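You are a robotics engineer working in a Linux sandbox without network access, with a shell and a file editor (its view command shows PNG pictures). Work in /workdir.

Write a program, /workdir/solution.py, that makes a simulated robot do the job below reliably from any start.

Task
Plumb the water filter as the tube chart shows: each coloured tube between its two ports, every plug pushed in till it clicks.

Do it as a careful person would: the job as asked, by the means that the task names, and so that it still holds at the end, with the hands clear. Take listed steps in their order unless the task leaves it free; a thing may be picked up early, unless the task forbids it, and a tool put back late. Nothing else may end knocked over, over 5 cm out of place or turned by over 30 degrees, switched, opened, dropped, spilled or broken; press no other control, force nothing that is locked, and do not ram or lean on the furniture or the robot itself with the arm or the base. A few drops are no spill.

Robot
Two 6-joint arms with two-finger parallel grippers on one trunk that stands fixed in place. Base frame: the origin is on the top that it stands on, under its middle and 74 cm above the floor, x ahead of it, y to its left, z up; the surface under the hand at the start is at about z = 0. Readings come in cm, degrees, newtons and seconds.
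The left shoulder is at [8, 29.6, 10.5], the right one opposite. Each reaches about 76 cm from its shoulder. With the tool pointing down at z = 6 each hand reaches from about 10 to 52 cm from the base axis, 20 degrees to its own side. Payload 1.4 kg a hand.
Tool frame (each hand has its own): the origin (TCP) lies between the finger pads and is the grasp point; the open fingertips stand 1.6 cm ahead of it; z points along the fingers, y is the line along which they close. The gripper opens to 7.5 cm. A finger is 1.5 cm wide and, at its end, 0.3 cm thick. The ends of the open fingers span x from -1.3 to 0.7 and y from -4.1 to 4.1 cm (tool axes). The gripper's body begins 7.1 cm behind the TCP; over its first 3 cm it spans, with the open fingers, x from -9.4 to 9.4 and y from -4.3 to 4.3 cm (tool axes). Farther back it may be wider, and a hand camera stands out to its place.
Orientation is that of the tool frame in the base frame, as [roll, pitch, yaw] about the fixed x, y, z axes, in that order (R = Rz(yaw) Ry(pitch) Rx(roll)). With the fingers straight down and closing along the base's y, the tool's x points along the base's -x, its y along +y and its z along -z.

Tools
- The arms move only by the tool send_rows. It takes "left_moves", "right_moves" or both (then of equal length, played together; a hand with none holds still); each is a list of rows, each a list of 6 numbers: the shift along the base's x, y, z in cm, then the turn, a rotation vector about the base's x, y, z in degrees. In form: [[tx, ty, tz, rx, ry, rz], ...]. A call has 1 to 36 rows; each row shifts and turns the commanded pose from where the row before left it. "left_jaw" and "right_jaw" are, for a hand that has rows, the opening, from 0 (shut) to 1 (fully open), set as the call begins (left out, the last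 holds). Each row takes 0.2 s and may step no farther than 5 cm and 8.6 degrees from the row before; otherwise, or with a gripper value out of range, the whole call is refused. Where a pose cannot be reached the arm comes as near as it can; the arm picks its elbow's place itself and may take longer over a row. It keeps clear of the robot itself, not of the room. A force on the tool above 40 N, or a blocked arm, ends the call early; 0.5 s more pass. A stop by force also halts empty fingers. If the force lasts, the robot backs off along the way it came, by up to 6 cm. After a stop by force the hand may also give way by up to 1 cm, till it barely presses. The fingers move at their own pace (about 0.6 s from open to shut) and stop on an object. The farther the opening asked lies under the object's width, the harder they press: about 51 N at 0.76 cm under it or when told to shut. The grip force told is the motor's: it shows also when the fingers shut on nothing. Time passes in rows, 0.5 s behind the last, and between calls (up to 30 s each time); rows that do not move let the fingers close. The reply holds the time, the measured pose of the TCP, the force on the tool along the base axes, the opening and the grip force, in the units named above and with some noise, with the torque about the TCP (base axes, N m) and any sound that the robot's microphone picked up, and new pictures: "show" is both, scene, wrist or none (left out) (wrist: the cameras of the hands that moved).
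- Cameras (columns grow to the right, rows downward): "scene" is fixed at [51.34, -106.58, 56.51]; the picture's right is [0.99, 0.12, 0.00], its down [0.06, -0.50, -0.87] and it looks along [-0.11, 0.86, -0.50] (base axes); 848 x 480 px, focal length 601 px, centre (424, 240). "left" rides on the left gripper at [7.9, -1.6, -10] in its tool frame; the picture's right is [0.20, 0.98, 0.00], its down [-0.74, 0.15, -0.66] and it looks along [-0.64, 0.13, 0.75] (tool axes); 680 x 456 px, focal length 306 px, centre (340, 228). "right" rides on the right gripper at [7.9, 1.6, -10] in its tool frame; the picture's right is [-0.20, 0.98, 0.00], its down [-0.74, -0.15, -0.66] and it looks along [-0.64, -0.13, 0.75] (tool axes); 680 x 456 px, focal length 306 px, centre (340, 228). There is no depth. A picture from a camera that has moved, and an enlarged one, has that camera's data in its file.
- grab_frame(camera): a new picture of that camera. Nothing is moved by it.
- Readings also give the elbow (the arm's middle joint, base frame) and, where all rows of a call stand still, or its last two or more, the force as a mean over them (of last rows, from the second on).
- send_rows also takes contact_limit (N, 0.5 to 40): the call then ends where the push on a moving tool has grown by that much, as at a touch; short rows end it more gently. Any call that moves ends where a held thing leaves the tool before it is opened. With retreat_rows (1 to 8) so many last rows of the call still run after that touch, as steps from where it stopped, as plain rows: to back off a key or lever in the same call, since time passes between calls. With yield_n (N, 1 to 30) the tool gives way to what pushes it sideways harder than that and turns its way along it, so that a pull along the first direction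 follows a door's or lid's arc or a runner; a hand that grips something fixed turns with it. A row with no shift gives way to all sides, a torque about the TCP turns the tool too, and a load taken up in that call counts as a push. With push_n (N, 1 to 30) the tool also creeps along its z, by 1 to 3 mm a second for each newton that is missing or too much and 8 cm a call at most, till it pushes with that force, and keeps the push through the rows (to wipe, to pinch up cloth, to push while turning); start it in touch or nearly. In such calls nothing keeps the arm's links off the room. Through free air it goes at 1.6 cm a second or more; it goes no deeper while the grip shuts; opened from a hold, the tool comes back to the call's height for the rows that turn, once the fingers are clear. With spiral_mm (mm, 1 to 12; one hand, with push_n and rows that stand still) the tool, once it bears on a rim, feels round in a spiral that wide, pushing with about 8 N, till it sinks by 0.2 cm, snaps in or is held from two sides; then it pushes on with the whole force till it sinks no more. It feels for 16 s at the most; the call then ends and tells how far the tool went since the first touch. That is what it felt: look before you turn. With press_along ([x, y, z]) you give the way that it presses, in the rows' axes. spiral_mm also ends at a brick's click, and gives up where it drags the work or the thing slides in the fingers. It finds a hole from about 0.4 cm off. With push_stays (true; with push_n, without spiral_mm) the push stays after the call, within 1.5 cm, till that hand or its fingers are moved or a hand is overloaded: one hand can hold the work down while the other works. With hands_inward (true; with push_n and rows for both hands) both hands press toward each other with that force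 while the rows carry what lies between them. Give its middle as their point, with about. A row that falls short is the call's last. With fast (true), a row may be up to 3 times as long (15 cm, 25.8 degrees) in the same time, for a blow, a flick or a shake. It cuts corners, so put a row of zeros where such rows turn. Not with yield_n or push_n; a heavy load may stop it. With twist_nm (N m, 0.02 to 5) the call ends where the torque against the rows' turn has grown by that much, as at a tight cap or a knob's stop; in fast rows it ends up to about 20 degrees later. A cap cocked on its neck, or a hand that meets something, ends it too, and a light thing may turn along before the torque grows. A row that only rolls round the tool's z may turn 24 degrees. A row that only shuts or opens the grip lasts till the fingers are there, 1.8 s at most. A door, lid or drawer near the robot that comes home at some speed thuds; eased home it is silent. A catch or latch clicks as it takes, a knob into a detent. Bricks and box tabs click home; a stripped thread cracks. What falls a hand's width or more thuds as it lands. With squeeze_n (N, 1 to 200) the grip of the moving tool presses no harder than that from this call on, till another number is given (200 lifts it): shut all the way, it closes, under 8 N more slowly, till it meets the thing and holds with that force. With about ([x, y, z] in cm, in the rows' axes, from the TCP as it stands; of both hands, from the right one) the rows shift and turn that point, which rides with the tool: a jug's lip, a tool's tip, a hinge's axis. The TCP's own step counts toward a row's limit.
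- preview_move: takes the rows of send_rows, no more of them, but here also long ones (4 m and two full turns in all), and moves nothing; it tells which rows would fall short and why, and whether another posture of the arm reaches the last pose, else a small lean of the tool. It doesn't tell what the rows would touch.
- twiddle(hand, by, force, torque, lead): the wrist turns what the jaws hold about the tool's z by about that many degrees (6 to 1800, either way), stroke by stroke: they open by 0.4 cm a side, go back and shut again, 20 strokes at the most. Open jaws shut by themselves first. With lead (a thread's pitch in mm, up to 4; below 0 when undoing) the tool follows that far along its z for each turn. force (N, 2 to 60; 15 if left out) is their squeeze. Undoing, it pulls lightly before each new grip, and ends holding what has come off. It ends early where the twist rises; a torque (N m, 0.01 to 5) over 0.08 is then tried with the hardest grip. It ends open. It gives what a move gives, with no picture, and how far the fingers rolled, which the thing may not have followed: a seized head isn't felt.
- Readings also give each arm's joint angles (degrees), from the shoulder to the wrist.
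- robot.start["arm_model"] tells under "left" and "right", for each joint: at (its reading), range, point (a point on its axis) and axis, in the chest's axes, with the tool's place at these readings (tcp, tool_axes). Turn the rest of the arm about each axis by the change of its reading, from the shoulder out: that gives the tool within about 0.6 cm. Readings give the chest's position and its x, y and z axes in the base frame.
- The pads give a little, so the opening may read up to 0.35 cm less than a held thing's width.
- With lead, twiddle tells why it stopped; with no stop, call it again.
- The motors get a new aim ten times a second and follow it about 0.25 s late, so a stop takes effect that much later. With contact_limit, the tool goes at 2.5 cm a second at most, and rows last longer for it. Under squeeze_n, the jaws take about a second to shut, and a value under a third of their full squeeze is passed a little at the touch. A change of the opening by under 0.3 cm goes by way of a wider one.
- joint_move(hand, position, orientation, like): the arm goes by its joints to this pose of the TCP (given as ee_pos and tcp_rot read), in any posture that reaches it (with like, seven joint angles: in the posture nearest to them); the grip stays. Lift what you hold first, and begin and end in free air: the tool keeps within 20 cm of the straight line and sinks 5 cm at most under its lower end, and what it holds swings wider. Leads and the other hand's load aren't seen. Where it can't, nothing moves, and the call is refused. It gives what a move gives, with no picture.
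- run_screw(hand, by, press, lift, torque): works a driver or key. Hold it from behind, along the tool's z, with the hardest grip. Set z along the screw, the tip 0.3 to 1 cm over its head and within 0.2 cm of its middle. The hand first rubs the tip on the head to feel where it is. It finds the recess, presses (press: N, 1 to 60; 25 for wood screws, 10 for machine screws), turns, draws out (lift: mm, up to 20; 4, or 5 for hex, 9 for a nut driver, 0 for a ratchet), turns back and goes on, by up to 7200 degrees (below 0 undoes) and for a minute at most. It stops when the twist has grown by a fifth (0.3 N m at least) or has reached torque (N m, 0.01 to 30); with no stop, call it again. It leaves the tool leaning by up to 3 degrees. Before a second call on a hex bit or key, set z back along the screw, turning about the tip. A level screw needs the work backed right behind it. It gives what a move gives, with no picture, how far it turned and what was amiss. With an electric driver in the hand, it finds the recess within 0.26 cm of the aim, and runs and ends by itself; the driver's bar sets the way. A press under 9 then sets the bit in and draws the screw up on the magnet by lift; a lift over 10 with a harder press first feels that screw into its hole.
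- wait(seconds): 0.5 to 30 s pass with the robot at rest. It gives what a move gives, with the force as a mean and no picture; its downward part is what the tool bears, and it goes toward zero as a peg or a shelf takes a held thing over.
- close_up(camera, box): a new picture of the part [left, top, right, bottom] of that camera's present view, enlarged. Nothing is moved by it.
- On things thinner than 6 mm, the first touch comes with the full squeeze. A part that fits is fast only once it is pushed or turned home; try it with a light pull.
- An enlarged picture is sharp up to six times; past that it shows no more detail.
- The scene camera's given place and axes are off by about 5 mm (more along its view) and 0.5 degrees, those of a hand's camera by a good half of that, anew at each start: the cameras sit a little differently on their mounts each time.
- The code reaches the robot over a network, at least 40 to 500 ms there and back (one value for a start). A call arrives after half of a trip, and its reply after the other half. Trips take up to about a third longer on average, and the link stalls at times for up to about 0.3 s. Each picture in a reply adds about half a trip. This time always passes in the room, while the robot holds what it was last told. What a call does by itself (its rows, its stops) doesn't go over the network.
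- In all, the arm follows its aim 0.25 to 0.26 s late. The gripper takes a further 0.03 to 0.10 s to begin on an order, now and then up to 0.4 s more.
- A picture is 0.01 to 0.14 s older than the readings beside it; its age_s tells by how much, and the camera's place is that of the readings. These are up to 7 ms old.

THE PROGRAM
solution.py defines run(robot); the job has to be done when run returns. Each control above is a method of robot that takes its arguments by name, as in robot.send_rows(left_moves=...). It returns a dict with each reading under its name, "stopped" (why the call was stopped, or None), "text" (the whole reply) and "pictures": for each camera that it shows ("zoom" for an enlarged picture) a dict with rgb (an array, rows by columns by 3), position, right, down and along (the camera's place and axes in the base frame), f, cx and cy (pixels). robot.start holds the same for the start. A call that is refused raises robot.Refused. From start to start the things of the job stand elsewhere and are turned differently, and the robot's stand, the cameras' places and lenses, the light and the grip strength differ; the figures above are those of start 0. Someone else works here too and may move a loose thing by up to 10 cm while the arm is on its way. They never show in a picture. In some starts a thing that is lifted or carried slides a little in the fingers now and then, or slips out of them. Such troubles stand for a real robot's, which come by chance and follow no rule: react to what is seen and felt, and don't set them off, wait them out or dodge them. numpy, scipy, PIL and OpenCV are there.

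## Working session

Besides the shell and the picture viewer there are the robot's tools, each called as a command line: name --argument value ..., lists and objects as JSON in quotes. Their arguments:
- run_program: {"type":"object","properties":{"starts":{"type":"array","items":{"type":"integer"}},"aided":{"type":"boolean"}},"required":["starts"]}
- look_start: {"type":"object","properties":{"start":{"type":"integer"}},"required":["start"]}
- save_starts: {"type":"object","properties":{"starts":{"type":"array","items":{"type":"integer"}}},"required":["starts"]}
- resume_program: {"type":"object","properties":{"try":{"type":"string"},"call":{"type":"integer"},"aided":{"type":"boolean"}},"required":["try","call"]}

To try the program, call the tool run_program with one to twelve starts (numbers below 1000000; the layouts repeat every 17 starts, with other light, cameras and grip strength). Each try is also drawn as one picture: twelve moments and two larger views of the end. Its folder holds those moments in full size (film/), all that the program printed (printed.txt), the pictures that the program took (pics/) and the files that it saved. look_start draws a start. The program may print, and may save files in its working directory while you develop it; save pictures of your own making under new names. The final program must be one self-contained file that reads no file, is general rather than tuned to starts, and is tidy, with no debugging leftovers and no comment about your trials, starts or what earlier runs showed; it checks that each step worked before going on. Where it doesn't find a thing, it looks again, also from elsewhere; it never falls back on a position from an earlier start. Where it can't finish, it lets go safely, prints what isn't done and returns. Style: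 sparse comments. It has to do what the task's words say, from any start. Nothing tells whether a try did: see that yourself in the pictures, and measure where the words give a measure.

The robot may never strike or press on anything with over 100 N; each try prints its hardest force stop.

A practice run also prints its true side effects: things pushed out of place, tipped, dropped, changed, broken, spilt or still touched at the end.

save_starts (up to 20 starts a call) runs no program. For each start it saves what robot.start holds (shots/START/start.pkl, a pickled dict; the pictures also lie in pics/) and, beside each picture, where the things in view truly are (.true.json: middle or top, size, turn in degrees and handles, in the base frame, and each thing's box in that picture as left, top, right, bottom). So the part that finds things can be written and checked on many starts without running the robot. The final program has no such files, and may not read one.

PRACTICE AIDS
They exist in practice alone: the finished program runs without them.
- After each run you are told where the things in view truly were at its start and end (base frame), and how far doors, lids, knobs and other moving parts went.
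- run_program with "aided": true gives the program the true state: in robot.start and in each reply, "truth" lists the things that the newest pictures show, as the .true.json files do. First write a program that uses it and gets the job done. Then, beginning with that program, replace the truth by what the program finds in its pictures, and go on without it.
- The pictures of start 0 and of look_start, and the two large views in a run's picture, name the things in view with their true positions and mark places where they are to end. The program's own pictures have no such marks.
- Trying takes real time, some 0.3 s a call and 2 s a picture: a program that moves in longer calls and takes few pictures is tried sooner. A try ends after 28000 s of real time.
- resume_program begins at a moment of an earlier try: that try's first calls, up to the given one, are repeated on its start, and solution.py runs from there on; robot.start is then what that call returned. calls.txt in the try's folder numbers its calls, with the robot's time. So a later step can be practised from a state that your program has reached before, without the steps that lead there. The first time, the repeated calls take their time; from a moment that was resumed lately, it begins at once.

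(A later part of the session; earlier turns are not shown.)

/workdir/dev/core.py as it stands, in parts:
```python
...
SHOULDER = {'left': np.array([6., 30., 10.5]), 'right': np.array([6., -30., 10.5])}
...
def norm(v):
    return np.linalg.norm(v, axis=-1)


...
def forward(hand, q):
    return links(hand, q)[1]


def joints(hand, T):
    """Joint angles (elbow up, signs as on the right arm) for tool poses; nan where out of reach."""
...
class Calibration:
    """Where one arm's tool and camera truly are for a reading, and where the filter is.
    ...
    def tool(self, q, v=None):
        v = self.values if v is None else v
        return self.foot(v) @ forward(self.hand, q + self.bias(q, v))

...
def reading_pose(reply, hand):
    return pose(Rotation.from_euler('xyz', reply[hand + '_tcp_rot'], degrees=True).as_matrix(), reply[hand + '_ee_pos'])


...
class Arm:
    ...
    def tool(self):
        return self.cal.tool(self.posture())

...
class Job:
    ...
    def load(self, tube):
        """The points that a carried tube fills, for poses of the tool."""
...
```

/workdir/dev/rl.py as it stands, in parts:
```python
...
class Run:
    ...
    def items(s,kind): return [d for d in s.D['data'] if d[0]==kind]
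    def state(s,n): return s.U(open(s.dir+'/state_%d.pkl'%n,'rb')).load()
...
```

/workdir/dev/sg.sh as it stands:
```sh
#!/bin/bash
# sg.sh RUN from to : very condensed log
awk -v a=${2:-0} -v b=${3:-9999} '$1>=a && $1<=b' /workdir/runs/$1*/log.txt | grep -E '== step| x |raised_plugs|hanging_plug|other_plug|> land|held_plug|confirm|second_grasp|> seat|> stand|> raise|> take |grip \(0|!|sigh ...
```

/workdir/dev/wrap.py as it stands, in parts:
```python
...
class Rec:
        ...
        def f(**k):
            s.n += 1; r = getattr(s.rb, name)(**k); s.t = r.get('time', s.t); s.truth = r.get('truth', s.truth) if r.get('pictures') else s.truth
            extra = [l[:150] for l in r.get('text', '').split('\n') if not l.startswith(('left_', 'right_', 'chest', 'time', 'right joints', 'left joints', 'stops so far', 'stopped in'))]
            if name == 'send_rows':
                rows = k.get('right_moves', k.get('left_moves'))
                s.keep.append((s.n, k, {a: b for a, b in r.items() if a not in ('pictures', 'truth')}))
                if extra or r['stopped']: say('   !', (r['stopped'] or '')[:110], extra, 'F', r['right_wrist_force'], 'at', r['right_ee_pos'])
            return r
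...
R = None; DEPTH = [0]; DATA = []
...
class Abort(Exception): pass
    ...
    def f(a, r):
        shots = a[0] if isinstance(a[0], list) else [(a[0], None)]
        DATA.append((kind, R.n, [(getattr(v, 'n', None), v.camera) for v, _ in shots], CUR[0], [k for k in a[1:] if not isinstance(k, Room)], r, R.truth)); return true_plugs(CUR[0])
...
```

```bash
cd /workdir/dev; export OMP_NUM_THREADS=1 OPENBLAS_NUM_THREADS=1; cat > w4.py <<'EOF'
from rl import *
out=[]
for d in sorted(glob.glob('/workdir/runs/03[0-7]_start*')):
    if not os.path.exists(d+'/data.pkl') or not glob.glob(d+'/state_*.pkl'): continue
    name=os.path.basename(d); R=Run(name); 
    if R.dir!=d: continue
    n=min(int(f.split('_')[-1][:-4]) for f in glob.glob(R.dir+'/state_*.pkl'))
    if n>40: continue
    S=R.state(n); s=S['start']
    cal=Calibration.__new__(Calibration); vars(cal).update(S['cal'])
    T=[]
    for k,v in R.vs.items():
        if k<=n and v[5]: T+=[t['centre'] for t in (v[5]['things'] if isinstance(v[5],dict) else v[5]) if 'plug' in t['name']]
    if not T: continue
    T=np.unique(np.array(T),axis=0)
    P=np.array([p[0] for it in R.items('lying_plugs') if it[1]<=n for p in it[5]])
    dd=P[:,None]-T; k=norm(dd).argmin(1); e=P-T[k]; m=np.median(e,0); dd=P[:,None]-T-m; k=norm(dd).argmin(1); e=P-T[k]; ok=norm(e-m)<1.8
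    A=np.zeros((ok.sum()*2,3)); r=P[ok]-SHOULDER['right']; A[::2,0]=1; A[1::2,1]=1; A[::2,2]=-r[:,1]; A[1::2,2]=r[:,0]
    x=np.linalg.lstsq(A,e[ok,:2].ravel(),rcond=None)[0]; res=np.std(A@x-e[ok,:2].ravel())
    q=joints('right',reading_pose(s,'right')); qa=np.delete(s['right_joint angles'],2)
    d0=cal.tool(q)[:3,3]-forward('right',q)[:3,3]
    print(name,'shift',x[:2],'rot %.1f res %.2f'%(np.degrees(x[2]),res),'start err',d0,'v',cal.values[[0,1,4,5,6,7,8]],'q-qa',q-qa)
    out.append((name,x,cal.values.copy()))
pickle.dump(out,open('w4.pkl','wb'))
EOF
python3 w4.py
```

```text
031_start51 shift [-1.19  0.06] rot 0.8 res 0.45 start err [-0.15  1.44 -0.82] v [ 0.27 -1.   -0.03  0.36  2.17 -1.85  0.54] q-qa [-0.01 -0.1   0.1  -0.06 -0.04 -0.01]
031_start52 shift [2.02 0.23] rot 0.1 res 0.38 start err [ 1.35 -1.68 -0.13] v [-0.64 -1.27  0.66 -0.19 -5.56 -0.73  1.83] q-qa [-0.03  0.05  0.01 -0.   -0.03 -0.03]
031_start55 shift [-0.56  0.46] rot 0.7 res 0.38 start err [ 0.2   0.93 -0.38] v [-0.16 -1.16  0.05  0.29  0.51 -1.91  2.07] q-qa [ 0.03  0.13 -0.16  0.02  0.05  0.02]
031_start57 shift [ 1.72 -0.3 ] rot -0.3 res 0.37 start err [ 1.88 -0.29 -0.19] v [-0.01 -0.36 -0.34 -0.33 -4.43  1.65  2.32] q-qa [-0.07 -0.05  0.04  0.01 -0.01 -0.07]
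031_start58 shift [ 1.63 -0.26] rot -0.3 res 0.43 start err [ 1.72 -0.36 -0.12] v [ 0.27 -0.12 -0.4  -0.36 -4.02  1.55  1.16] q-qa [ 0.   -0.02 -0.01  0.03 -0.01 -0.1 ]
031_start59 shift [-0.19 -0.03] rot -0.1 res 0.46 start err [-0.2   0.11 -0.38] v [ 0.14 -0.97  0.12  0.06 -0.03  0.36 -0.04] q-qa [-0.07  0.01 -0.    0.06 -0.04 -0.08]
031_start60 shift [-0.62 -0.34] rot -0.2 res 0.46 start err [-0.7   0.24 -0.02] v [ 0.05 -0.39 -0.23 -0.02  1.35  1.07 -2.01] q-qa [-0.05  0.03 -0.05 -0.03 -0.08 -0.05]
031_start61 shift [-1.71 -0.36] rot 0.5 res 0.44 start err [-1.65 -0.14  0.03] v [ 0.12 -0.33 -0.64  0.4   3.    0.35 -0.27] q-qa [-0.04  0.05  0.02 -0.08 -0.01  0.06]
031_start62 shift [ 0.06 -0.36] rot -0.1 res 0.42 start err [-0.51 -0.44 -0.04] v [ 0.09 -0.82 -0.01 -0.09 -0.11  1.84 -2.84] q-qa [ 0.01 -0.02  0.02 -0.06  0.01  0.  ]
031_start65 shift [-1.12  0.04] rot 0.7 res 0.44 start err [-0.19  1.25 -0.52] v [-0.02 -0.7  -0.36  0.43  1.88 -1.59 -0.84] q-qa [-0.01 -0.02 -0.02  0.09 -0.04 -0.02]
031_start66 shift [-0.97  0.24] rot 0.7 res 0.42 start err [ 0.04  0.96 -0.24] v [ 0.01 -0.33 -0.73  0.21  1.37 -1.82 -1.18] q-qa [-0.02 -0.03 -0.09  0.08 -0.09 -0.02]
031_start67 shift [-0.72  0.01] rot -0.2 res 0.46 start err [-0.65  0.52 -0.36] v [ 0.09 -1.06  0.33  0.22  1.23  0.98 -0.82] q-qa [ 0.06 -0.    0.09 -0.09  0.    0.05]
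033_start68 shift [-1.45  0.36] rot 0.5 res 0.48 start err [-0.16  1.51 -0.65] v [ 0.13 -0.82 -0.13  0.49  2.01 -1.86  1.19] q-qa [-0.01  0.01 -0.12  0.05 -0.04 -0.01]
033_start70 shift [0.   0.45] rot 0.7 res 0.42 start err [ 0.59  0.48 -0.36] v [-0.26 -0.94  0.06  0.16 -0.63 -2.38  1.91] q-qa [ 0.02  0.01 -0.06 -0.01 -0.01  0.02]
033_start71 shift [-1.08  0.18] rot -0.4 res 0.47 start err [-0.72  0.8  -0.56] v [ 0.03 -1.56  0.69  0.34  1.63  0.19 -0.14] q-qa [ 0.01  0.07 -0.06 -0.01  0.   -0.09]
033_start72 shift [-0.7   0.33] rot 1.1 res 0.40 start err [ 0.22  0.99 -0.59] v [-0.15 -1.03 -0.23  0.45  0.44 -2.09  1.87] q-qa [0.01 0.01 0.02 0.05 0.05 0.01]
033_start73 shift [-2.13 -0.3 ] rot -0.2 res 0.48 start err [-2.26 -0.69  0.26] v [-0.24 -1.08  0.02  0.54  4.24  1.62 -2.8 ] q-qa [-0.05 -0.01  0.07 -0.06 -0.01 -0.05]
033_start74 shift [ 1.89 -0.21] rot -0.5 res 0.34 start err [ 1.88 -0.3  -0.31] v [-0.08 -0.22 -0.48 -0.25 -4.54  1.66  2.22] q-qa [-0.04 -0.05  0.01  0.04 -0.01 -0.04]
033_start75 shift [ 1.77 -0.16] rot -0.4 res 0.41 start err [ 1.7  -0.36 -0.05] v [ 0.29 -0.21 -0.35 -0.33 -4.01  1.57  1.3 ] q-qa [ 0.05 -0.05 -0.05  0.1  -0.01 -0.05]
033_start80 shift [-1.31 -0.34] rot -0.8 res 0.39 start err [-1.22  0.49 -0.35] v [ 0.12 -0.77 -0.3   0.57  1.67  2.51 -3.11] q-qa [ 0.02 -0.03 -0.01  0.04  0.    0.01]
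033_start81 shift [ 1.94 -0.  ] rot 0.3 res 0.42 start err [ 2.14  0.15 -0.06] v [ 0.13 -0.07 -0.34 -0.63 -4.65 -0.1   1.46] q-qa [ 0.03  0.01 -0.02  0.01 -0.01  0.03]
033_start82 shift [-1.12 -0.  ] rot 0.8 res 0.45 start err [-0.2   1.25 -0.48] v [-0.02 -0.78 -0.28  0.51  1.86 -1.6  -1.17] q-qa [-0.02 -0.   -0.08  0.12 -0.04 -0.03]
033_start83 shift [-0.84  0.23] rot 0.7 res 0.45 start err [ 0.06  0.91 -0.25] v [ 0.08 -0.32 -0.64  0.13  1.36 -1.82 -1.01] q-qa [-0.02  0.01 -0.07  0.06  0.    0.08]
033_start84 shift [-0.8 -0.1] rot -0.3 res 0.45 start err [-0.66  0.55 -0.24] v [-0.01 -1.22  0.31  0.16  1.35  0.96 -0.56] q-qa [ 0.04 -0.06  0.07 -0.05  0.01  0.04]
034_start70 shift [-0.02  0.47] rot 0.7 res 0.43 start err [ 0.59  0.49 -0.39] v [-0.24 -0.93  0.02  0.18 -0.62 -2.38  1.87] q-qa [ 0.02  0.01 -0.06 -0.01 -0.01  0.02]
034_start71 shift [-1.17  0.14] rot -0.3 res 0.43 start err [-0.75  0.87 -0.43] v [-0.01 -1.8   0.81  0.36  1.79  0.13 -0.18] q-qa [ 0.01  0.07 -0.06 -0.01  0.   -0.09]
034_start74 shift [ 1.86 -0.26] rot -0.4 res 0.33 start err [ 1.84 -0.32 -0.19] v [-0.03 -0.26 -0.39 -0.24 -4.47  1.68  2.09] q-qa [-0.04 -0.05  0.01  0.04 -0.01 -0.04]
034_start75 shift [ 1.75 -0.14] rot -0.4 res 0.41 start err [ 1.7  -0.36 -0.09] v [ 0.36 -0.13 -0.46 -0.31 -4.04  1.57  1.28] q-qa [ 0.05 -0.05 -0.05  0.1  -0.01 -0.05]
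034_start80 shift [-1.33 -0.35] rot -0.8 res 0.39 start err [-1.23  0.5  -0.37] v [ 0.15 -0.79 -0.31  0.6   1.67  2.51 -3.16] q-qa [ 0.02 -0.03 -0.01  0.04  0.    0.01]
034_start83 shift [-0.8   0.25] rot 0.8 res 0.44 start err [ 0.09  0.89 -0.27] v [ 0.06 -0.31 -0.64  0.05  1.42 -1.85 -1.01] q-qa [-0.02  0.01 -0.07  0.06  0.    0.08]
036_start100 shift [-0.66  0.13] rot 0.7 res 0.48 start err [ 0.08  0.86 -0.1 ] v [ 0.1  -0.31 -0.56 -0.03  1.5  -1.79 -1.2 ] q-qa [-0.03 -0.01 -0.05  0.02 -0.09 -0.03]
036_start101 shift [-0.83 -0.04] rot -0.2 res 0.44 start err [-0.66  0.55 -0.58] v [ 0.15 -1.08  0.17  0.38  1.1   0.93 -0.96] q-qa [ 0.05  0.02  0.04 -0.05  0.    0.05]
036_start102 shift [-1.33  0.23] rot 0.5 res 0.48 start err [-0.14  1.43 -0.58] v [ 0.12 -0.87 -0.08  0.32  2.19 -1.86  0.6 ] q-qa [ 0.01  0.01  0.01  0.02 -0.03  0.  ]
036_start105 shift [-1.07  0.3 ] rot -0.1 res 0.48 start err [-0.74  0.89 -0.53] v [ 0.12 -1.53  0.52  0.5   1.53  0.08 -0.09] q-qa [ 0.05  0.01 -0.12  0.09  0.04  0.04]
036_start114 shift [-1.04 -0.37] rot -0.7 res 0.43 start err [-1.18  0.37 -0.25] v [ 0.14 -0.92 -0.04  0.31  1.78  2.57 -3.22] q-qa [ 0.02  0.1  -0.11  0.01  0.    0.02]
036_start115 shift [ 2.33 -0.17] rot 0.3 res 0.42 start err [ 2.13  0.16 -0.03] v [ 0.16 -0.16 -0.33 -0.53 -4.8  -0.13  1.44] q-qa [ 0.02  0.01 -0.02  0.01 -0.01  0.02]
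036_start116 shift [-1.19  0.05] rot 0.5 res 0.44 start err [-0.21  1.22 -0.31] v [-0.26 -1.07 -0.06  0.39  1.92 -1.48 -0.8 ] q-qa [-0.   -0.09  0.09 -0.05  0.01 -0.  ]
036_start117 shift [-0.89  0.12] rot 0.7 res 0.44 start err [ 0.06  0.86 -0.36] v [ 0.14 -0.35 -0.65  0.14  1.34 -1.79 -1.46] q-qa [ 0.   -0.05  0.04 -0.03 -0.09  0.  ]
036_start118 shift [-0.89 -0.07] rot -0.1 res 0.44 start err [-0.68  0.54 -0.49] v [ 0.14 -1.11  0.23  0.33  1.15  1.   -0.9 ] q-qa [ 0.07 -0.04  0.12 -0.08  0.    0.07]
036_start97 shift [-1.07 -0.51] rot -0.7 res 0.41 start err [-1.19  0.44 -0.21] v [-0.   -1.02 -0.01  0.34  1.8   2.5  -2.86] q-qa [-0.02  0.07 -0.11  0.14  0.   -0.02]
036_start98 shift [2.17 0.04] rot 0.4 res 0.38 start err [ 2.17  0.15 -0.13] v [ 0.09 -0.11 -0.33 -0.57 -4.78  0.    1.84] q-qa [ 0.02  0.03 -0.06  0.02 -0.01 -0.08]
036_start99 shift [-1.16  0.07] rot 0.8 res 0.45 start err [-0.18  1.22 -0.41] v [-0.1  -0.79 -0.25  0.44  1.87 -1.63 -1.13] q-qa [-0.04  0.    0.01  0.03 -0.04 -0.05]
037_start131 shift [-1.21 -0.42] rot -0.9 res 0.40 start err [-1.22  0.51 -0.41] v [-0.08 -1.   -0.23  0.58  1.63  2.51 -2.69] q-qa [ 0.01 -0.01 -0.01  0.02  0.    0.01]
037_start132 shift [2.15 0.05] rot 0.5 res 0.42 start err [ 2.09  0.16 -0.17] v [ 0.01 -0.22 -0.41 -0.29 -5.01 -0.11  1.51] q-qa [-0.01  0.03 -0.06  0.02 -0.01 -0.01]
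037_start133 shift [-1.14  0.19] rot 0.7 res 0.43 start err [-0.17  1.21 -0.4 ] v [-0.16 -0.76 -0.25  0.37  1.93 -1.61 -1.12] q-qa [-0.03 -0.11  0.13 -0.06  0.01 -0.03]
037_start134 shift [-0.79  0.09] rot 0.6 res 0.43 start err [ 0.04  0.85 -0.36] v [ 0.18 -0.35 -0.59  0.19  1.31 -1.73 -1.75] q-qa [-0.02  0.01 -0.04  0.03  0.    0.08]
037_start135 shift [-0.85 -0.1 ] rot -0.3 res 0.43 start err [-0.69  0.55 -0.51] v [ 0.14 -1.12  0.11  0.38  1.11  1.04 -0.79] q-qa [ 0.05 -0.01  0.03 -0.02  0.    0.04]
037_start136 shift [-1.55  0.25] rot 0.5 res 0.48 start err [-0.16  1.47 -0.76] v [ 0.07 -0.89 -0.2   0.46  2.07 -1.83  0.84] q-qa [-0.   -0.01 -0.04 -0.01 -0.04 -0.  ]
037_start137 shift [1.98 0.14] rot 0.2 res 0.38 start err [ 1.34 -1.6  -0.06] v [-0.68 -0.95  0.27 -0.05 -5.58 -0.87  1.63] q-qa [-0.02 -0.04 -0.04  0.06  0.02  0.09]
037_start138 shift [0.01 0.31] rot 1.1 res 0.45 start err [ 0.66  0.42 -0.46] v [-0.15 -0.72  0.08  0.03 -0.58 -2.5   1.58] q-qa [-0.01  0.01  0.07 -0.03 -0.01 -0.02]
037_start139 shift [-1.09  0.29] rot -0.4 res 0.49 start err [-0.74  0.86 -0.49] v [ 0.13 -1.66  0.65  0.44  1.6   0.13 -0.21] q-qa [-0.03  0.11 -0.03  0.06  0.02 -0.04]
037_start140 shift [-0.49  0.27] rot 0.8 res 0.38 start err [ 0.18  0.97 -0.43] v [-0.19 -1.18 -0.02  0.36  0.5  -1.88  2.3 ] q-qa [ 0.03 -0.    0.04  0.05  0.05  0.03]
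037_start142 shift [ 1.75 -0.15] rot -0.3 res 0.32 start err [ 1.86 -0.31 -0.08] v [-0.06 -0.38 -0.35 -0.36 -4.34  1.64  2.05] q-qa [-0.06 -0.04 -0.07  0.11 -0.01 -0.06]
037_start143 shift [ 1.61 -0.23] rot -0.3 res 0.46 start err [ 1.71 -0.34 -0.08] v [ 0.18 -0.4  -0.24 -0.33 -4.02  1.63  1.68] q-qa [ 0.03 -0.05  0.03  0.03 -0.01 -0.07]
```

```bash
cd /workdir/dev; export OMP_NUM_THREADS=1 OPENBLAS_NUM_THREADS=1; cat > w5.py <<'EOF'
from rl import *
W={n:x for n,x,_ in pickle.load(open('w4.pkl','rb'))}
sv={};cl={};fl=[]
for name,x in W.items():
    R=Run(name)
    for it in R.items('lying_plugs')+R.items('raised_plugs'):
        if not it[5]: 
            if it[1]<=16: print(name,'survey none')
            continue
        if it[1]<=16: sv.setdefault(name,[]).append([round(float(p[2]),2) for p in it[5]])
        else: cl.setdefault((it[0],it[3]),[]).append((round(float(it[5][0][2]),2),len(it[5]),name[:3]+name[9:],it[1]))
print(sorted(v[-1] for v in sv.values()))
print(sorted(k for v in sv.values() for k in v[:-1])[:12])
for k,v in sorted(cl.items()): print(k,len(v),'median',np.median([a[0] for a in v]),[a for a in sorted(v) if '143' not in a[2]][:7])
EOF
python3 w5.py
```

```text
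[[0.48], [0.59, 0.55], [0.6, 0.58], [0.62, 0.55], [0.62, 0.59], [0.62, 0.6], [0.62, 0.62], [0.62, 0.62], [0.62, 0.62], [0.62, 0.62], [0.63, 0.59], [0.63, 0.59], [0.63, 0.61], [0.63, 0.61], [0.63, 0.62], [0.64], [0.64, 0.61], [0.64, 0.61], [0.64, 0.62], [0.64, 0.62], [0.65, 0.61], [0.65, 0.62], [0.65, 0.63], [0.65, 0.63], [0.65, 0.63], [0.65, 0.65], [0.65, 0.65], [0.66, 0.59], [0.66, 0.62], [0.66, 0.63], [0.66, 0.64], [0.66, 0.66], [0.66, 0.66], [0.67, 0.62], [0.67, 0.63], [0.67, 0.63], [0.67, 0.63], [0.67, 0.64], [0.67, 0.66], [0.67, 0.66], [0.67, 0.66], [0.67, 0.67], [0.68, 0.64], [0.68, 0.65], [0.68, 0.67], [0.69, 0.67], [0.7], [0.7, 0.67], [0.71, 0.63], [0.71, 0.65], [0.72, 0.67], [0.72, 0.7]]
[[0.66, 0.66], [0.68, 0.66], [0.72, 0.62], [0.74, 0.73], [0.76, 0.57], [0.76, 0.62], [0.76, 0.73], [0.76, 0.73], [0.76, 0.76], [0.77, 0.63], [0.77, 0.74], [0.77, 0.74]]
('lying_plugs', '-') 12 median 0.835 [(0.63, 2, '03698', 30), (0.67, 2, '036115', 30), (0.72, 2, '036115', 30), (0.74, 2, '03698', 30), (0.82, 2, '036115', 30), (0.83, 2, '03698', 30), (0.84, 2, '03698', 30)]
('lying_plugs', 'black') 189 median 0.73 [(0.48, 2, '03157', 633), (0.55, 2, '037134', 500), (0.57, 2, '03470', 46), (0.59, 2, '03157', 623), (0.61, 2, '03157', 33), (0.61, 2, '03373', 358), (0.62, 2, '03151', 92)]
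('lying_plugs', 'blue') 111 median 1.01 [(0.81, 2, '037136', 18), (0.83, 2, '037139', 109), (0.84, 2, '03368', 18), (0.87, 2, '037135', 693), (0.88, 2, '036102', 18), (0.89, 2, '037137', 356), (0.9, 2, '03151', 18)]
('lying_plugs', 'green') 130 median 0.975 [(0.59, 2, '037135', 480), (0.65, 1, '03157', 294), (0.66, 1, '03161', 376), (0.67, 2, '03167', 216), (0.74, 1, '037142', 196), (0.75, 2, '03368', 170), (0.76, 1, '03151', 219)]
('lying_plugs', 'orange') 138 median 0.98 [(0.82, 2, '037135', 95), (0.82, 2, '037138', 92), (0.85, 2, '03380', 94), (0.85, 2, '037139', 312), (0.86, 2, '03373', 98), (0.86, 2, '036101', 98), (0.86, 2, '036116', 242)]
('lying_plugs', 'red') 125 median 0.94 [(0.69, 2, '03161', 18), (0.77, 2, '036100', 18), (0.8, 2, '03373', 18), (0.81, 2, '03699', 45), (0.82, 2, '03370', 18), (0.83, 2, '03158', 387), (0.84, 2, '037138', 33)]
('lying_plugs', 'yellow') 111 median 0.96 [(0.78, 2, '03161', 267), (0.81, 2, '03375', 253), (0.87, 2, '03155', 158), (0.89, 2, '03699', 211), (0.89, 2, '037136', 231), (0.9, 2, '03158', 240), (0.9, 2, '03165', 185)]
('raised_plugs', 'black') 51 median 0.5 [(0.37, 1, '03475', 163), (0.4, 1, '03167', 380), (0.43, 2, '03371', 734), (0.44, 2, '03157', 609), (0.44, 2, '03167', 453), (0.45, 2, '03383', 537), (0.48, 2, '03157', 629)]
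('raised_plugs', 'blue') 4 median 0.85 [(0.64, 2, '03167', 608), (0.71, 2, '03167', 814), (0.99, 2, '03167', 550), (1.02, 2, '03167', 752)]
('raised_plugs', 'green') 13 median 0.68 [(0.47, 2, '037135', 346), (0.47, 2, '037135', 453), (0.47, 2, '037135', 455), (0.51, 2, '037135', 344), (0.64, 1, '037135', 348), (0.65, 1, '037135', 484), (0.68, 1, '03151', 223)]
('raised_plugs', 'orange') 9 median 0.59 [(0.43, 2, '03161', 137), (0.44, 2, '03161', 139), (0.51, 2, '03161', 152), (0.54, 2, '03161', 150), (0.59, 2, '03151', 403), (0.71, 1, '03161', 141), (0.82, 2, '03151', 372)]
('raised_plugs', 'yellow') 4 median 0.56 [(0.53, 2, '037134', 302), (0.54, 2, '037134', 300), (0.58, 2, '037134', 327), (0.71, 1, '037134', 329)]
```

```bash
cd /workdir/dev; grep -n " x " ../runs/037_start135/log.txt | cut -c1-100; grep -n " x " ../runs/037_start134/log.txt | cut -c1-100;  grep -n " x " ../runs/037_start138/log.txt | cut -c1-100;  grep -n " x " ../runs/037_start133/log.txt | cut -c1-100
```

```text
309: 266  580   x push_home it slipped from the fingers
310: 266  580  x seat it slipped from the fingers
603: 505 1052  x lift the hand was stopped
676: 560 1152   x take_hanging the fingers missed its plug
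677: 560 1152  x raise_plug the fingers missed its plug
696: 571 1172   x take_hanging the fingers missed its plug
697: 571 1172  x raise_plug the fingers missed its plug
138: 131  274  x seat its plug did not go in
324: 276  578   x take_hanging the hand was stopped
325: 276  578  x raise_plug the hand was stopped
367: 302  643  x raise_plug it hangs out of reach
432: 349  745  x take_hanging the hand was stopped
112:  89  219  x lift the hand was stopped
150: 122  279  x take the fingers missed its plug
```

```bash
cd /workdir/dev; sed -n 292,330p ../runs/037_start135/log.txt | sed -E 's/np.int64//g; s/np.float64//g; s/\[ +/[/g; s/ +/ /g' | cut -c1-220; echo; W=200 ./sg.sh 037_start135 275 620
```

```text
 246 541 < settle = None err [-0.04 -0.07 0.11] rot [-0.01 -0.06 -0.08] 
 247 543 < grip (0.00) = 1.32 
 247 543 > lift (green)
 250 555 < travel ([-42.55 22.56 90.06 71.74 49.2 81.44]) = None err [0.2 -0.78 -0.93 0.81 0.88 0.56] 
 250 555 > seat (green 8 320.00 (3.50 3.90))
 251 555 < sight_hole (green 8) = [43.4 -39.12 6.1 ] off [-0.09 -0.08 0. ] 
 252 555 < held_plug = (([-0.56 -0. 1.55] [-0.66 0. 0.75]) 1.47) from [-0.18 -0. 1.61] th -40.9 -> -41.2 [39.2, -38.9, 10.0] y-125 t12 [42.1, -42.1, 12.4] y-124 t2 
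 252 555 > land (green [43.4 -39.12 6.1 ] 320.00 [-0.62 -1.95 -0. ])
 254 559 < hanging_plug = ([39.24 -38.67 9.57] [0.18 -0.13 -0.98] 0.53) [40.2, -38.3, 9.0] y-125 t11 [43.6, -40.9, 11.3] y-125 t0 
 254 559 < other_plug (green) = [39.24 -38.67 0. ] 
 256 562 < settle = None err [-0.09 0.05 -0.15] rot [0.16 0.24 -0.03] 
 259 568 < settle = None err [-0.03 0.01 0.1 ] rot [0. -0.07 0.04] 
 260 570 < depth = 1.08 f -0.29 s -0.71 F [-1.54, 1.13, 6.31] T [0.03, 0.0, 0.0] w 0.5
 261 570 < hanging_plug = ([40.55 -37.44 8.38] [0.31 -0.13 -0.94] 0.27) [39.5, -34.6, 3.2] y-125 t16 [47.1, -39.9, 2.8] y-115 t40 
 261 570 < other_plug (green [39.58 -38.22 8.5 ]) = [39.58 -38.22 0. ] [0.5s]
 264 576 < depth = 3.09 f -0.59 s -1.48 F [0.99, 0.23, 26.58] T [0.02, -0.18, 0.03] w 0.5
 265 578 < depth = -0.08 f 1.16 s -0.27 F [0.18, -0.45, -0.94] T [0.02, 0.04, 0.02] w 0.5
 266 580 x push_home it slipped from the fingers
 266 580 x seat it slipped from the fingers
 266 580 > let_go (green)
 266 580 > lift (green)
 267 582 > lay_down (green [35.54 -55.21 1.72])
 268 590 < travel ([-52.73 6.74 100.8 42.99 47.78 -51.77]) = None err [0.04 0.01 -1.51 1.37 -0.69 -0.54] 
 270 594 < settle = None err [-0.01 -0.05 -0.02] rot [-0.14 -0.14 -0.02] 
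 271 595 < grip (2.60) = 2.63 
 272 597 == step green [] cpu 63 real 1191
 272 597 > find_free (green)
 273 600 < travel ([-35.94 11.12 96.38 54.99 87.39 -89.76]) = None err [-0.3 -0.1 -0.45 0.28 -0.38 -0.06] 
 274 600 < follow_filter = False [34.13 -28.93 4.64] 
 274 600 < lying_plugs = (([38.44 -60.93 0.75] [0.18 -0.98 0. ] 1.03)) [43.5, -49.1, 0.8] y-61 t92 [39.4, -60.9, 0.7] y-169 t90 
 275 603 < travel ([-39.38 17.4 89.2 55.95 86.51 -93.09]) = None err [0.47 -0.16 0.04 -0.1 0.52 0.04] 
 276 603 < follow_filter = False [34.13 -28.93 4.64] 
 276 603 < lying_plugs = (([38.32 -61.07 0.75] [0.19 -0.98 0. ] 1.00)) [43.5, -49.1, 0.8] y-61 t92 [39.4, -60.9, 0.7] y-169 t90 
 276 603 < find_free = (([38.32 -61.07 0.75] [0.19 -0.98 0. ] 1.00)) [0.7s]
 276 603 < first_ports = {1:(1.22 3 320.00) -1:(2.07 8 320.00)} [0.7s]
 276 603 < pick_options = [(0.96, -1, -75, 0, 0), (0.95, -1, -70, 0, 0), (0.41, 1, 75, 0, -30), (0.32, -1, -41, 7, 0), (-0.47, 1, 100, 7, -40)] 
 276 603 > take (green ([38.32 -61.07 0.75] [0.19 -0.98 0. ] 1.00) -41.00 7.50 0.00 (([33.53 -55.19 0.43])))
 277 611 < travel ([-35.88 11.16 115.78 7.57 116.66 36.07] 3.40) = None err [-0.27 0.07 -0.26 -0.69 -0.57 -0.76] 
 278 611 confirm ([38.35 -60.96 0.76] [0.18 -0.98 -0. ] [0.56]) from ([38.32 -61.07 0.75] [0.19 -0.98 0. ]) [43.5, -49.1, 0.8] y-61 t92 [39.4, -60.9, 0.7] y-169 t90

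276 > take (green ([38.32 -61.07 0.75] [0.19 -0.98 0. ] 1.00) -41.00 7.50 0.00 
278 confirm ([38.35 -60.96 0.76] [0.18 -0.98 -0. ] [0.56]) | [43.5, -49.1, 0.8]t92 [39.4, -60.9, 0.7]t90
281 < grip (0.00) = 1.29 
283 > seat (green 8 320.00 (3.50 3.90))
284 < sight_hole (green 8) = [43.45 -38.9 6.1 ] off [-0.03 0.13 0. ] 
285 < held_plug = (([-0.04 -0. 1.42] [-0.67 0. 0.75]) 1.47) from [-0.09 -0. 1.63] th -40.6 -> -41.8 [43.8, -41.5, 10.4]t26 [42.2, -42.2, 12.6]t3 
285 > land (green [43.45 -38.9 6.1 ] 320.00 [-0.67 -2.13 -0. ])
287 < hanging_plug = ([40.07 -38.76 9.37] [0.28 -0.17 -0.94] 0.51) [45.4, -40.1, 9.3]t26 [43.7, -40.8, 11.3]t0 
287 < other_plug (green) = [40.07 -38.76 0. ] 
294 < hanging_plug = ([40.9 -37.27 7.41] [0.3 -0.15 -0.94] 0.44) [46.2, -38.2, 5.7]t28 [44.4, -38.6, 7.5]t1 
294 < other_plug (green [39.6 -38.15 8.5 ]) = [40.9 -37.27 0. ] 
299 < sight_hole (green 8) = [43.43 -38.96 6.1 ] off [-0.05 0.07 0. ] 
300 < held_plug = (([-0.04 -0. 1.41] [-0.67 0. 0.75]) 1.48) from [-0.04 -0. 1.42] th -41.8 -> -41.8 [45.1, -42.0, 11.1]t24 [44.1, -42.8, 13.6]t1 
300 > land (green [43.43 -38.96 6.1 ] 320.00 [-0.65 -2.08 -0. ])
302 < hanging_plug = ([39.88 -38.65 9.38] [0.27 -0.13 -0.95] 0.47) [45.2, -40.1, 8.5]t24 [43.9, -40.8, 11.0]t1 
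302 < other_plug (green) = [39.88 -38.65 0. ] 
308 < hanging_plug = ([40.88 -37.6 8.67] [0.31 -0.13 -0.94] 0.44) [46.1, -37.9, 5.5]t27 [44.3, -38.5, 7.5]t2 
308 < other_plug (green [39.59 -38.17 8.5 ]) = [40.88 -37.6 0. ] 
313 < sight_hole (green 8) = [43.43 -38.91 6.1 ] off [-0.05 0.13 0. ] 
314 < held_plug = (([-0.04 -0. 1.41] [-0.67 0. 0.75]) 1.50) from [-0.04 -0. 1.41] th -41.8 -> -41.8 [45.0, -42.4, 10.4]t23 [43.9, -43.2, 13.0]t1 
314 > land (green [43.43 -38.91 6.1 ] 320.00 [-0.65 -2.13 -0. ])
316 < hanging_plug = ([40.08 -38.78 9.25] [0.28 -0.15 -0.95] 0.51) [45.1, -40.1, 8.7]t24 [43.8, -40.8, 11.2]t1 
316 < other_plug (green) = [40.08 -38.78 0. ] 
323 ! ['heard: snap'] F [1.9, -1.2, 20.5] at [43.43, -40.37, 8.11]
328 == step green [(8)]
332 < hanging_plug = ([41.08 -30.83 6.55] [0.19 0.52 -0.83] 0.14) [46.3, -38.1, 5.1]t28 [44.3, -38.6, 6.9]t0 
336 < hanging_plug = ([40.74 -34.22 6.36] [0.18 0.16 -0.97] 0.25) [46.3, -38.1, 5.1]t28 [44.3, -38.6, 6.9]t0 
340 < hanging_plug = ([40.18 -33.92 8. ] [0.08 0.24 -0.97] 0.13) [46.3, -38.1, 5.1]t28 [44.3, -38.6, 6.9]t0 
344 < raised_plugs = (([45.89 -33.86 7.28] [-0.19 0.14 0.97] 0.51) ([44.88 -34.17 8.46] [0.97 -0.08 -0.24] 0.49)) [46.3, -38.1, 5.1]t28 [44.3, -38.6, 6.9]t0 
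346 < raised_plugs = (([46.83 -36.29 2.37] [-0.03 -0.87 -0.49] 0.47) ([45.63 -33.8 4.4 ] [-0.17 0.27 -0.95] 0.46)) [46.3, -38.1, 5.1]t28 [44.3, -38.6, 6.9]t0 
348 < raised_plugs = (([45.22 -38.39 5.46] [0.37 -0.33 -0.87] 0.64)) [46.3, -38.1, 5.1]t28 [44.3, -38.6, 6.9]t0 
348 second_grasp (-4.61 -15.00 310.00 350.00)
348 > raise_plug
348 second_grasp (0.70 -45.00 70.00 340.00)
350 confirm ([45.25 -38.31 5.44] [0.37 -0.33 -0.87] [0.35]) | [46.3, -38.1, 5.1]t28 [44.3, -38.6, 6.9]t0
354 < grip (0.15) = 1.25 
354 > stand (green ([39.61 -38.19 8.5 ] [0.06 -0.24 -0.97]))
357 ! ['heard: pop'] F [0.4, 0.9, -1.0] at [38.31, -32.88, 18.28]
364 == step green []
368 < raised_plugs = (([36.38 -43.05 4.57] [0.21 -0.92 -0.33] 0.70)) [41.3, -34.1, 1.9]t73 [37.4, -43.1, 4.5]t69 
368 > take (green ([36.38 -43.05 4.57] [0.21 -0.92 -0.33] 0.70) -65.00 0.00 0.00 
370 confirm ([36.44 -43.11 4.74] [0.21 -0.92 -0.33] [0.77]) | [41.3, -34.1, 1.9]t73 [37.4, -43.1, 4.5]t69
374 < grip (0.00) = 1.32 
380 == step green []
384 > take (green ([30.05 -52.49 0.75] [1. 0.05 0. ] 0.98) -41.00 0.00 0.00 
386 confirm ([29.97 -52.42 0.75] [1. 0.05 0. ] [0.71]) | [17.7, -46.7, 0.8]t92 [31.2, -52.1, 0.7]t90
390 < grip (0.00) = 1.34 
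392 > seat (green 8 320.00 (3.50 3.90))
393 < sight_hole (green 8) = [38.83 -38.86 6.1 ] off [0.04 0.19 0. ] 
394 < held_plug = (([-0.34 -0. 1.43] [-0.65 0. 0.76]) 1.41) from [-0.26 0. 1.5 ] th -40.7 -> -40.7 [39.0, -42.0, 10.4]t26 [37.2, -42.1, 12.1]t1 
394 > land (green [38.83 -38.86 6.1 ] 320.00 [-0.93 -2.1 -0. ])
396 < hanging_plug = ([35.25 -37.77 9.23] [0.21 -0.11 -0.97] 0.41) [40.6, -40.8, 9.7]t26 [38.7, -40.7, 11.2]t0 
396 < other_plug (green) = [35.25 -37.77 0. ] 
402 < hanging_plug = ([36.96 -37.4 8. ] [0.33 -0.18 -0.93] 0.41) [41.6, -38.5, 5.8]t26 [39.8, -38.6, 7.5]t1 
402 < other_plug (green [35.04 -37.76 8.5 ]) = [36.96 -37.4 0. ] 
407 < sight_hole (green 8) = [38.82 -38.91 6.1 ] off [0.03 0.14 0. ] 
408 < held_plug = (([-0.27 -0. 1.35] [-0.65 0. 0.76]) 1.54) from [-0.34 -0. 1.43] th -40.7 -> -40.4 [40.0, -42.3, 10.8]t20 [39.1, -43.1, 13.4]t1 
408 > land (green [38.82 -38.91 6.1 ] 320.00 [-0.92 -2.06 -0. ])
410 < hanging_plug = ([35.44 -37.79 9.35] [0.18 -0.09 -0.98] 0.40) [39.9, -40.1, 8.7]t21 [38.8, -40.7, 11.3]t1 
410 < other_plug (green) = [35.44 -37.79 0. ] 
416 < hanging_plug = ([36.98 -37.38 7.8 ] [0.33 -0.17 -0.93] 0.39) [41.6, -38.5, 5.8]t25 [39.8, -38.6, 7.5]t1 
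416 < other_plug (green [35.03 -37.78 8.5 ]) = [36.98 -37.38 0. ] 
421 < sight_hole (green 8) = [38.83 -38.96 6.1 ] off [0.05 0.09 0. ] 
422 < held_plug = (([-0.27 -0. 1.35] [-0.65 0. 0.76]) 1.51) from [-0.27 -0. 1.35] th -40.4 -> -40.4 [40.0, -42.2, 10.7]t20 [39.0, -43.0, 13.3]t0 
422 > land (green [38.83 -38.96 6.1 ] 320.00 [-0.93 -2.01 -0. ])
424 < hanging_plug = ([35.43 -37.93 9.15] [0.19 -0.12 -0.97] 0.41) [40.0, -40.1, 8.5]t21 [38.9, -40.8, 11.0]t0 
424 < other_plug (green) = [35.43 -37.93 0. ] 
431 ! ['heard: snap'] F [-0.2, -0.3, 20.1] at [38.98, -40.05, 8.4]
437 == step green [(8)]
441 < hanging_plug = ([35.55 -38.11 8.49] [0.06 -0.3 -0.95] 0.19) [41.7, -38.5, 5.3]t26 [39.7, -38.6, 6.9]t0 
445 < hanging_plug = ([37.81 -32.97 7.4 ] [0.31 0.28 -0.91] 0.24) [41.7, -38.5, 5.3]t26 [39.7, -38.6, 6.9]t0 
449 < hanging_plug = ([35.2 -33.31 8.01] [-0. 0.27 -0.96] 0.14) [41.7, -38.5, 5.3]t26 [39.7, -38.6, 6.9]t0 
453 < raised_plugs = (([42.02 -32.49 5.63] [0.38 0.68 -0.63] 0.47) ([39.85 -36.39 9.23] [-0.39 -0.68 0.62] 0.43)) [41.7, -38.5, 5.3]t26 [39.7, -38.6, 6.9]t0 
455 < raised_plugs = (([42.04 -32.44 5.56] [0.39 0.68 -0.63] 0.47) ([40.64 -38.78 5.59] [0.27 -0.41 -0.87] 0.46)) [41.7, -38.5, 5.3]t26 [39.7, -38.6, 6.9]t0 
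457 < raised_plugs = (([40.62 -38.81 5.63] [0.31 -0.43 -0.85] 0.68)) [41.7, -38.5, 5.3]t26 [39.7, -38.6, 6.9]t0 
457 second_grasp (-4.65 -15.00 310.00 350.00)
457 > raise_plug
457 second_grasp (0.74 -45.00 60.00 340.00)
459 confirm ([40.66 -38.6 5.55] [0.31 -0.43 -0.85] [0.36]) | [41.7, -38.5, 5.3]t26 [39.7, -38.6, 6.9]t0
463 < grip (0.15) = 1.23 
463 > stand (green ([35.02 -37.83 8.5 ] [0.03 -0.24 -0.97]))
465 ! ['heard: pop'] F [0.4, -0.7, -0.5] at [34.63, -34.59, 16.59]
473 == step green []
477 < raised_plugs = (([30.04 -36.03 4.11] [-0.75 -0.47 -0.46] 0.74)) [38.0, -35.7, 2.9]t38 [30.8, -36.0, 3.9]t60 
478 == step green []
484 < raised_plugs = (([36.97 -35.55 2.92] [0.03 -0.87 -0.49] 0.65)) [38.0, -35.7, 2.9]t38 [30.8, -36.0, 3.9]t60 
484 > take (green ([36.97 -35.55 2.92] [0.03 -0.87 -0.49] 0.65) -65.00 0.00 0.00 
486 confirm ([37.08 -35.56 2.93] [0.03 -0.87 -0.49] [0.39]) | [38.0, -35.7, 2.9]t38 [30.8, -36.0, 3.9]t60
490 < grip (0.00) = 1.32 
496 == step green []
498 > take (green ([30.11 -54.4 0.75] [1. -0.07 0. ] 1.03) -41.00 0.00 0.00 
500 confirm ([30.18 -54.48 0.75] [1. -0.08 0. ] [0.74]) | [31.2, -54.2, 0.8]t93 [26.1, -64.6, 0.7]t90
504 < grip (0.00) = 1.30 
505 ! stopped in row 8 (right hand): the held thing left the tool; the commanded pose is now the measured one [] F [-0.1, 0.1, 0.9] at [29.62, -54.92, 12.41]
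505 x lift the hand was stopped
506 == step green []
510 > take (green ([30.72 -53.68 0.75] [1. -0.02 0. ] 0.97) -41.00 0.00 0.00 
512 confirm ([30.84 -53.54 0.75] [1. -0.03 0. ] [0.71]) | [31.8, -53.4, 0.8]t93 [26.2, -64.6, 0.7]t90
516 < grip (0.00) = 1.31 
518 > seat (green 8 320.00 (3.50 3.90))
519 < sight_hole (green 8) = [34.33 -41.25 6.1 ] off [0.01 0.22 0. ] 
520 < held_plug = (([-0.21 -0. 1.07] [-0.7 0. 0.71]) 1.47) from [-0.24 -0. 1.45] th -41.0 -> -44.6 [32.1, -44.5, 12.6]t5 [27.2, -38.7, 11.2]t41 
520 > land (green [34.33 -41.25 6.1 ] 320.00 [-1.17 -1.98 -0. ])
522 < hanging_plug = ([32.28 -38.89 9.78] [0.2 -0.1 -0.97] 0.38) [34.1, -42.8, 11.1]t1 [28.7, -37.6, 10.0]t42 
522 < other_plug (green) = [32.28 -38.89 0. ] 
526 < hanging_plug = ([34.11 -38.66 6.28] [0.37 -0.21 -0.9 ] 0.38) [35.3, -41.0, 7.5]t1 [30.0, -35.5, 6.3]t42 
526 < other_plug (green [30.76 -39.65 8.5 ]) = [34.11 -38.66 0. ] 
529 < sight_hole (green 8) = [34.28 -41.42 6.1 ] off [-0.04 0.06 0. ] 
530 < held_plug = (([-0.27 -0. 1.15] [-0.71 0. 0.71]) 1.54) from [-0.21 -0. 1.07] th -44.6 -> -44.9 [32.6, -43.1, 12.3]t0 [27.5, -37.5, 11.1]t42 
530 > land (green [34.28 -41.42 6.1 ] 320.00 [-1.13 -1.84 -0. ])
532 < hanging_plug = ([32.53 -39.93 10.06] [0.21 -0.17 -0.96] 0.42) [34.1, -43.3, 11.5]t1 [28.6, -37.9, 10.2]t42 
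532 < other_plug (green) = [32.53 -39.93 0. ] 
536 < hanging_plug = ([33.81 -38.48 5.33] [0.2 -0.29 -0.93] 0.48) [35.3, -41.0, 7.5]t1 [30.0, -35.5, 6.3]t42 
536 < other_plug (green [30.75 -39.71 8.5 ]) = [33.81 -38.48 0. ] 
539 < sight_hole (green 8) = [34.26 -41.43 6.1 ] off [-0.06 0.05 0. ] 
540 < held_plug = (([-0.27 -0. 1.15] [-0.7 0. 0.71]) 1.50) from [-0.27 -0. 1.15] th -44.9 -> -44.6 [32.5, -43.5, 12.6]t1 [27.4, -37.8, 11.3]t42 
540 > land (green [34.26 -41.43 6.1 ] 320.00 [-1.11 -1.83 -0. ])
542 < hanging_plug = ([32.43 -39.88 9.62] [0.21 -0.18 -0.96] 0.43) [33.9, -43.2, 11.3]t0 [28.5, -37.9, 10.1]t42 
542 < other_plug (green) = [32.43 -39.88 0. ] 
546 ! ['heard: snap'] F [2.0, -0.7, 20.0] at [34.24, -42.57, 8.07]
551 == step green [(8)]
555 < hanging_plug = ([29.18 -35.95 6.12] [-0.18 0.28 -0.94] 0.53) [35.3, -41.0, 6.9]t0 [30.1, -35.6, 5.7]t41 
555 second_grasp (-3.63 -25.00 250.00 350.00)
555 > raise_plug
555 second_grasp (0.68 -45.00 280.00 300.00)
557 confirm ([29.19 -35.9 6.14] [-0.18 0.28 -0.94] [0.48]) | [35.3, -41.0, 6.9]t0 [30.1, -35.6, 5.7]t41
560 < grip (0.15) = 0.19 
562 == step green [(8)]
566 < hanging_plug = ([29.21 -35.98 6.27] [-0.16 0.28 -0.95] 0.72) [35.2, -41.0, 6.9]t0 [30.2, -35.7, 5.6]t41 
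566 second_grasp (-3.66 -25.00 240.00 350.00)
566 > raise_plug
566 second_grasp (-0.05 -45.00 280.00 300.00)
568 confirm ([29.18 -36.04 6.26] [-0.16 0.28 -0.95] [0.5]) | [35.2, -41.0, 6.9]t0 [30.2, -35.7, 5.6]t41
571 < grip (0.15) = 0.26 
577 == step green [(8)]
581 < hanging_plug = ([29.1 -35.95 6.13] [-0.22 0.27 -0.94] 0.68) [35.2, -41.0, 6.9]t0 [30.0, -35.7, 5.6]t41 
581 second_grasp (-3.54 -25.00 260.00 350.00)
583 confirm ([29.11 -35.84 6.16] [-0.22 0.27 -0.94] [0.44]) | [35.2, -41.0, 6.9]t0 [30.0, -35.7, 5.6]t41
587 < grip (0.00) = 1.33 
588 > seat (green 3 350.00 (1.50 3.00))
589 < sight_hole (green 3) = [18.83 -30.77 6.1 ] off [0. 0.07 0. ] 
590 < held_plug = (([-0.39 -0. 1.8 ] [-0.37 -0. 0.93]) 1.36) from [-0.17 -0. 1.37] th -25.3 -> -21.7 [35.2, -41.0, 6.9]t1 [19.1, -33.7, 9.4]t3 
594 ! ['heard: snap'] F [1.0, -0.2, 18.1] at [19.52, -31.73, 9.0]
599 == step black []
601 > take (black ([44.9 -57.9 0.75] [-0.23 0.97 0. ] 0.77) 110.00 0.00 0.00 
603 confirm ([44.89 -58.1 0.75] [-0.22 0.97 0. ] [0.63]) | [45.7, -57.1, 0.8]t90
607 < grip (0.00) = 1.30 
614 == step black []
616 > take (black ([22.59 -56.21 0.75] [0.48 0.88 0. ] 0.66) 90.00 0.00 0.00 
618 confirm ([22.65 -56.24 0.75] [0.48 0.88 0. ] [0.68]) | [24.1, -55.3, 0.8]t90
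```

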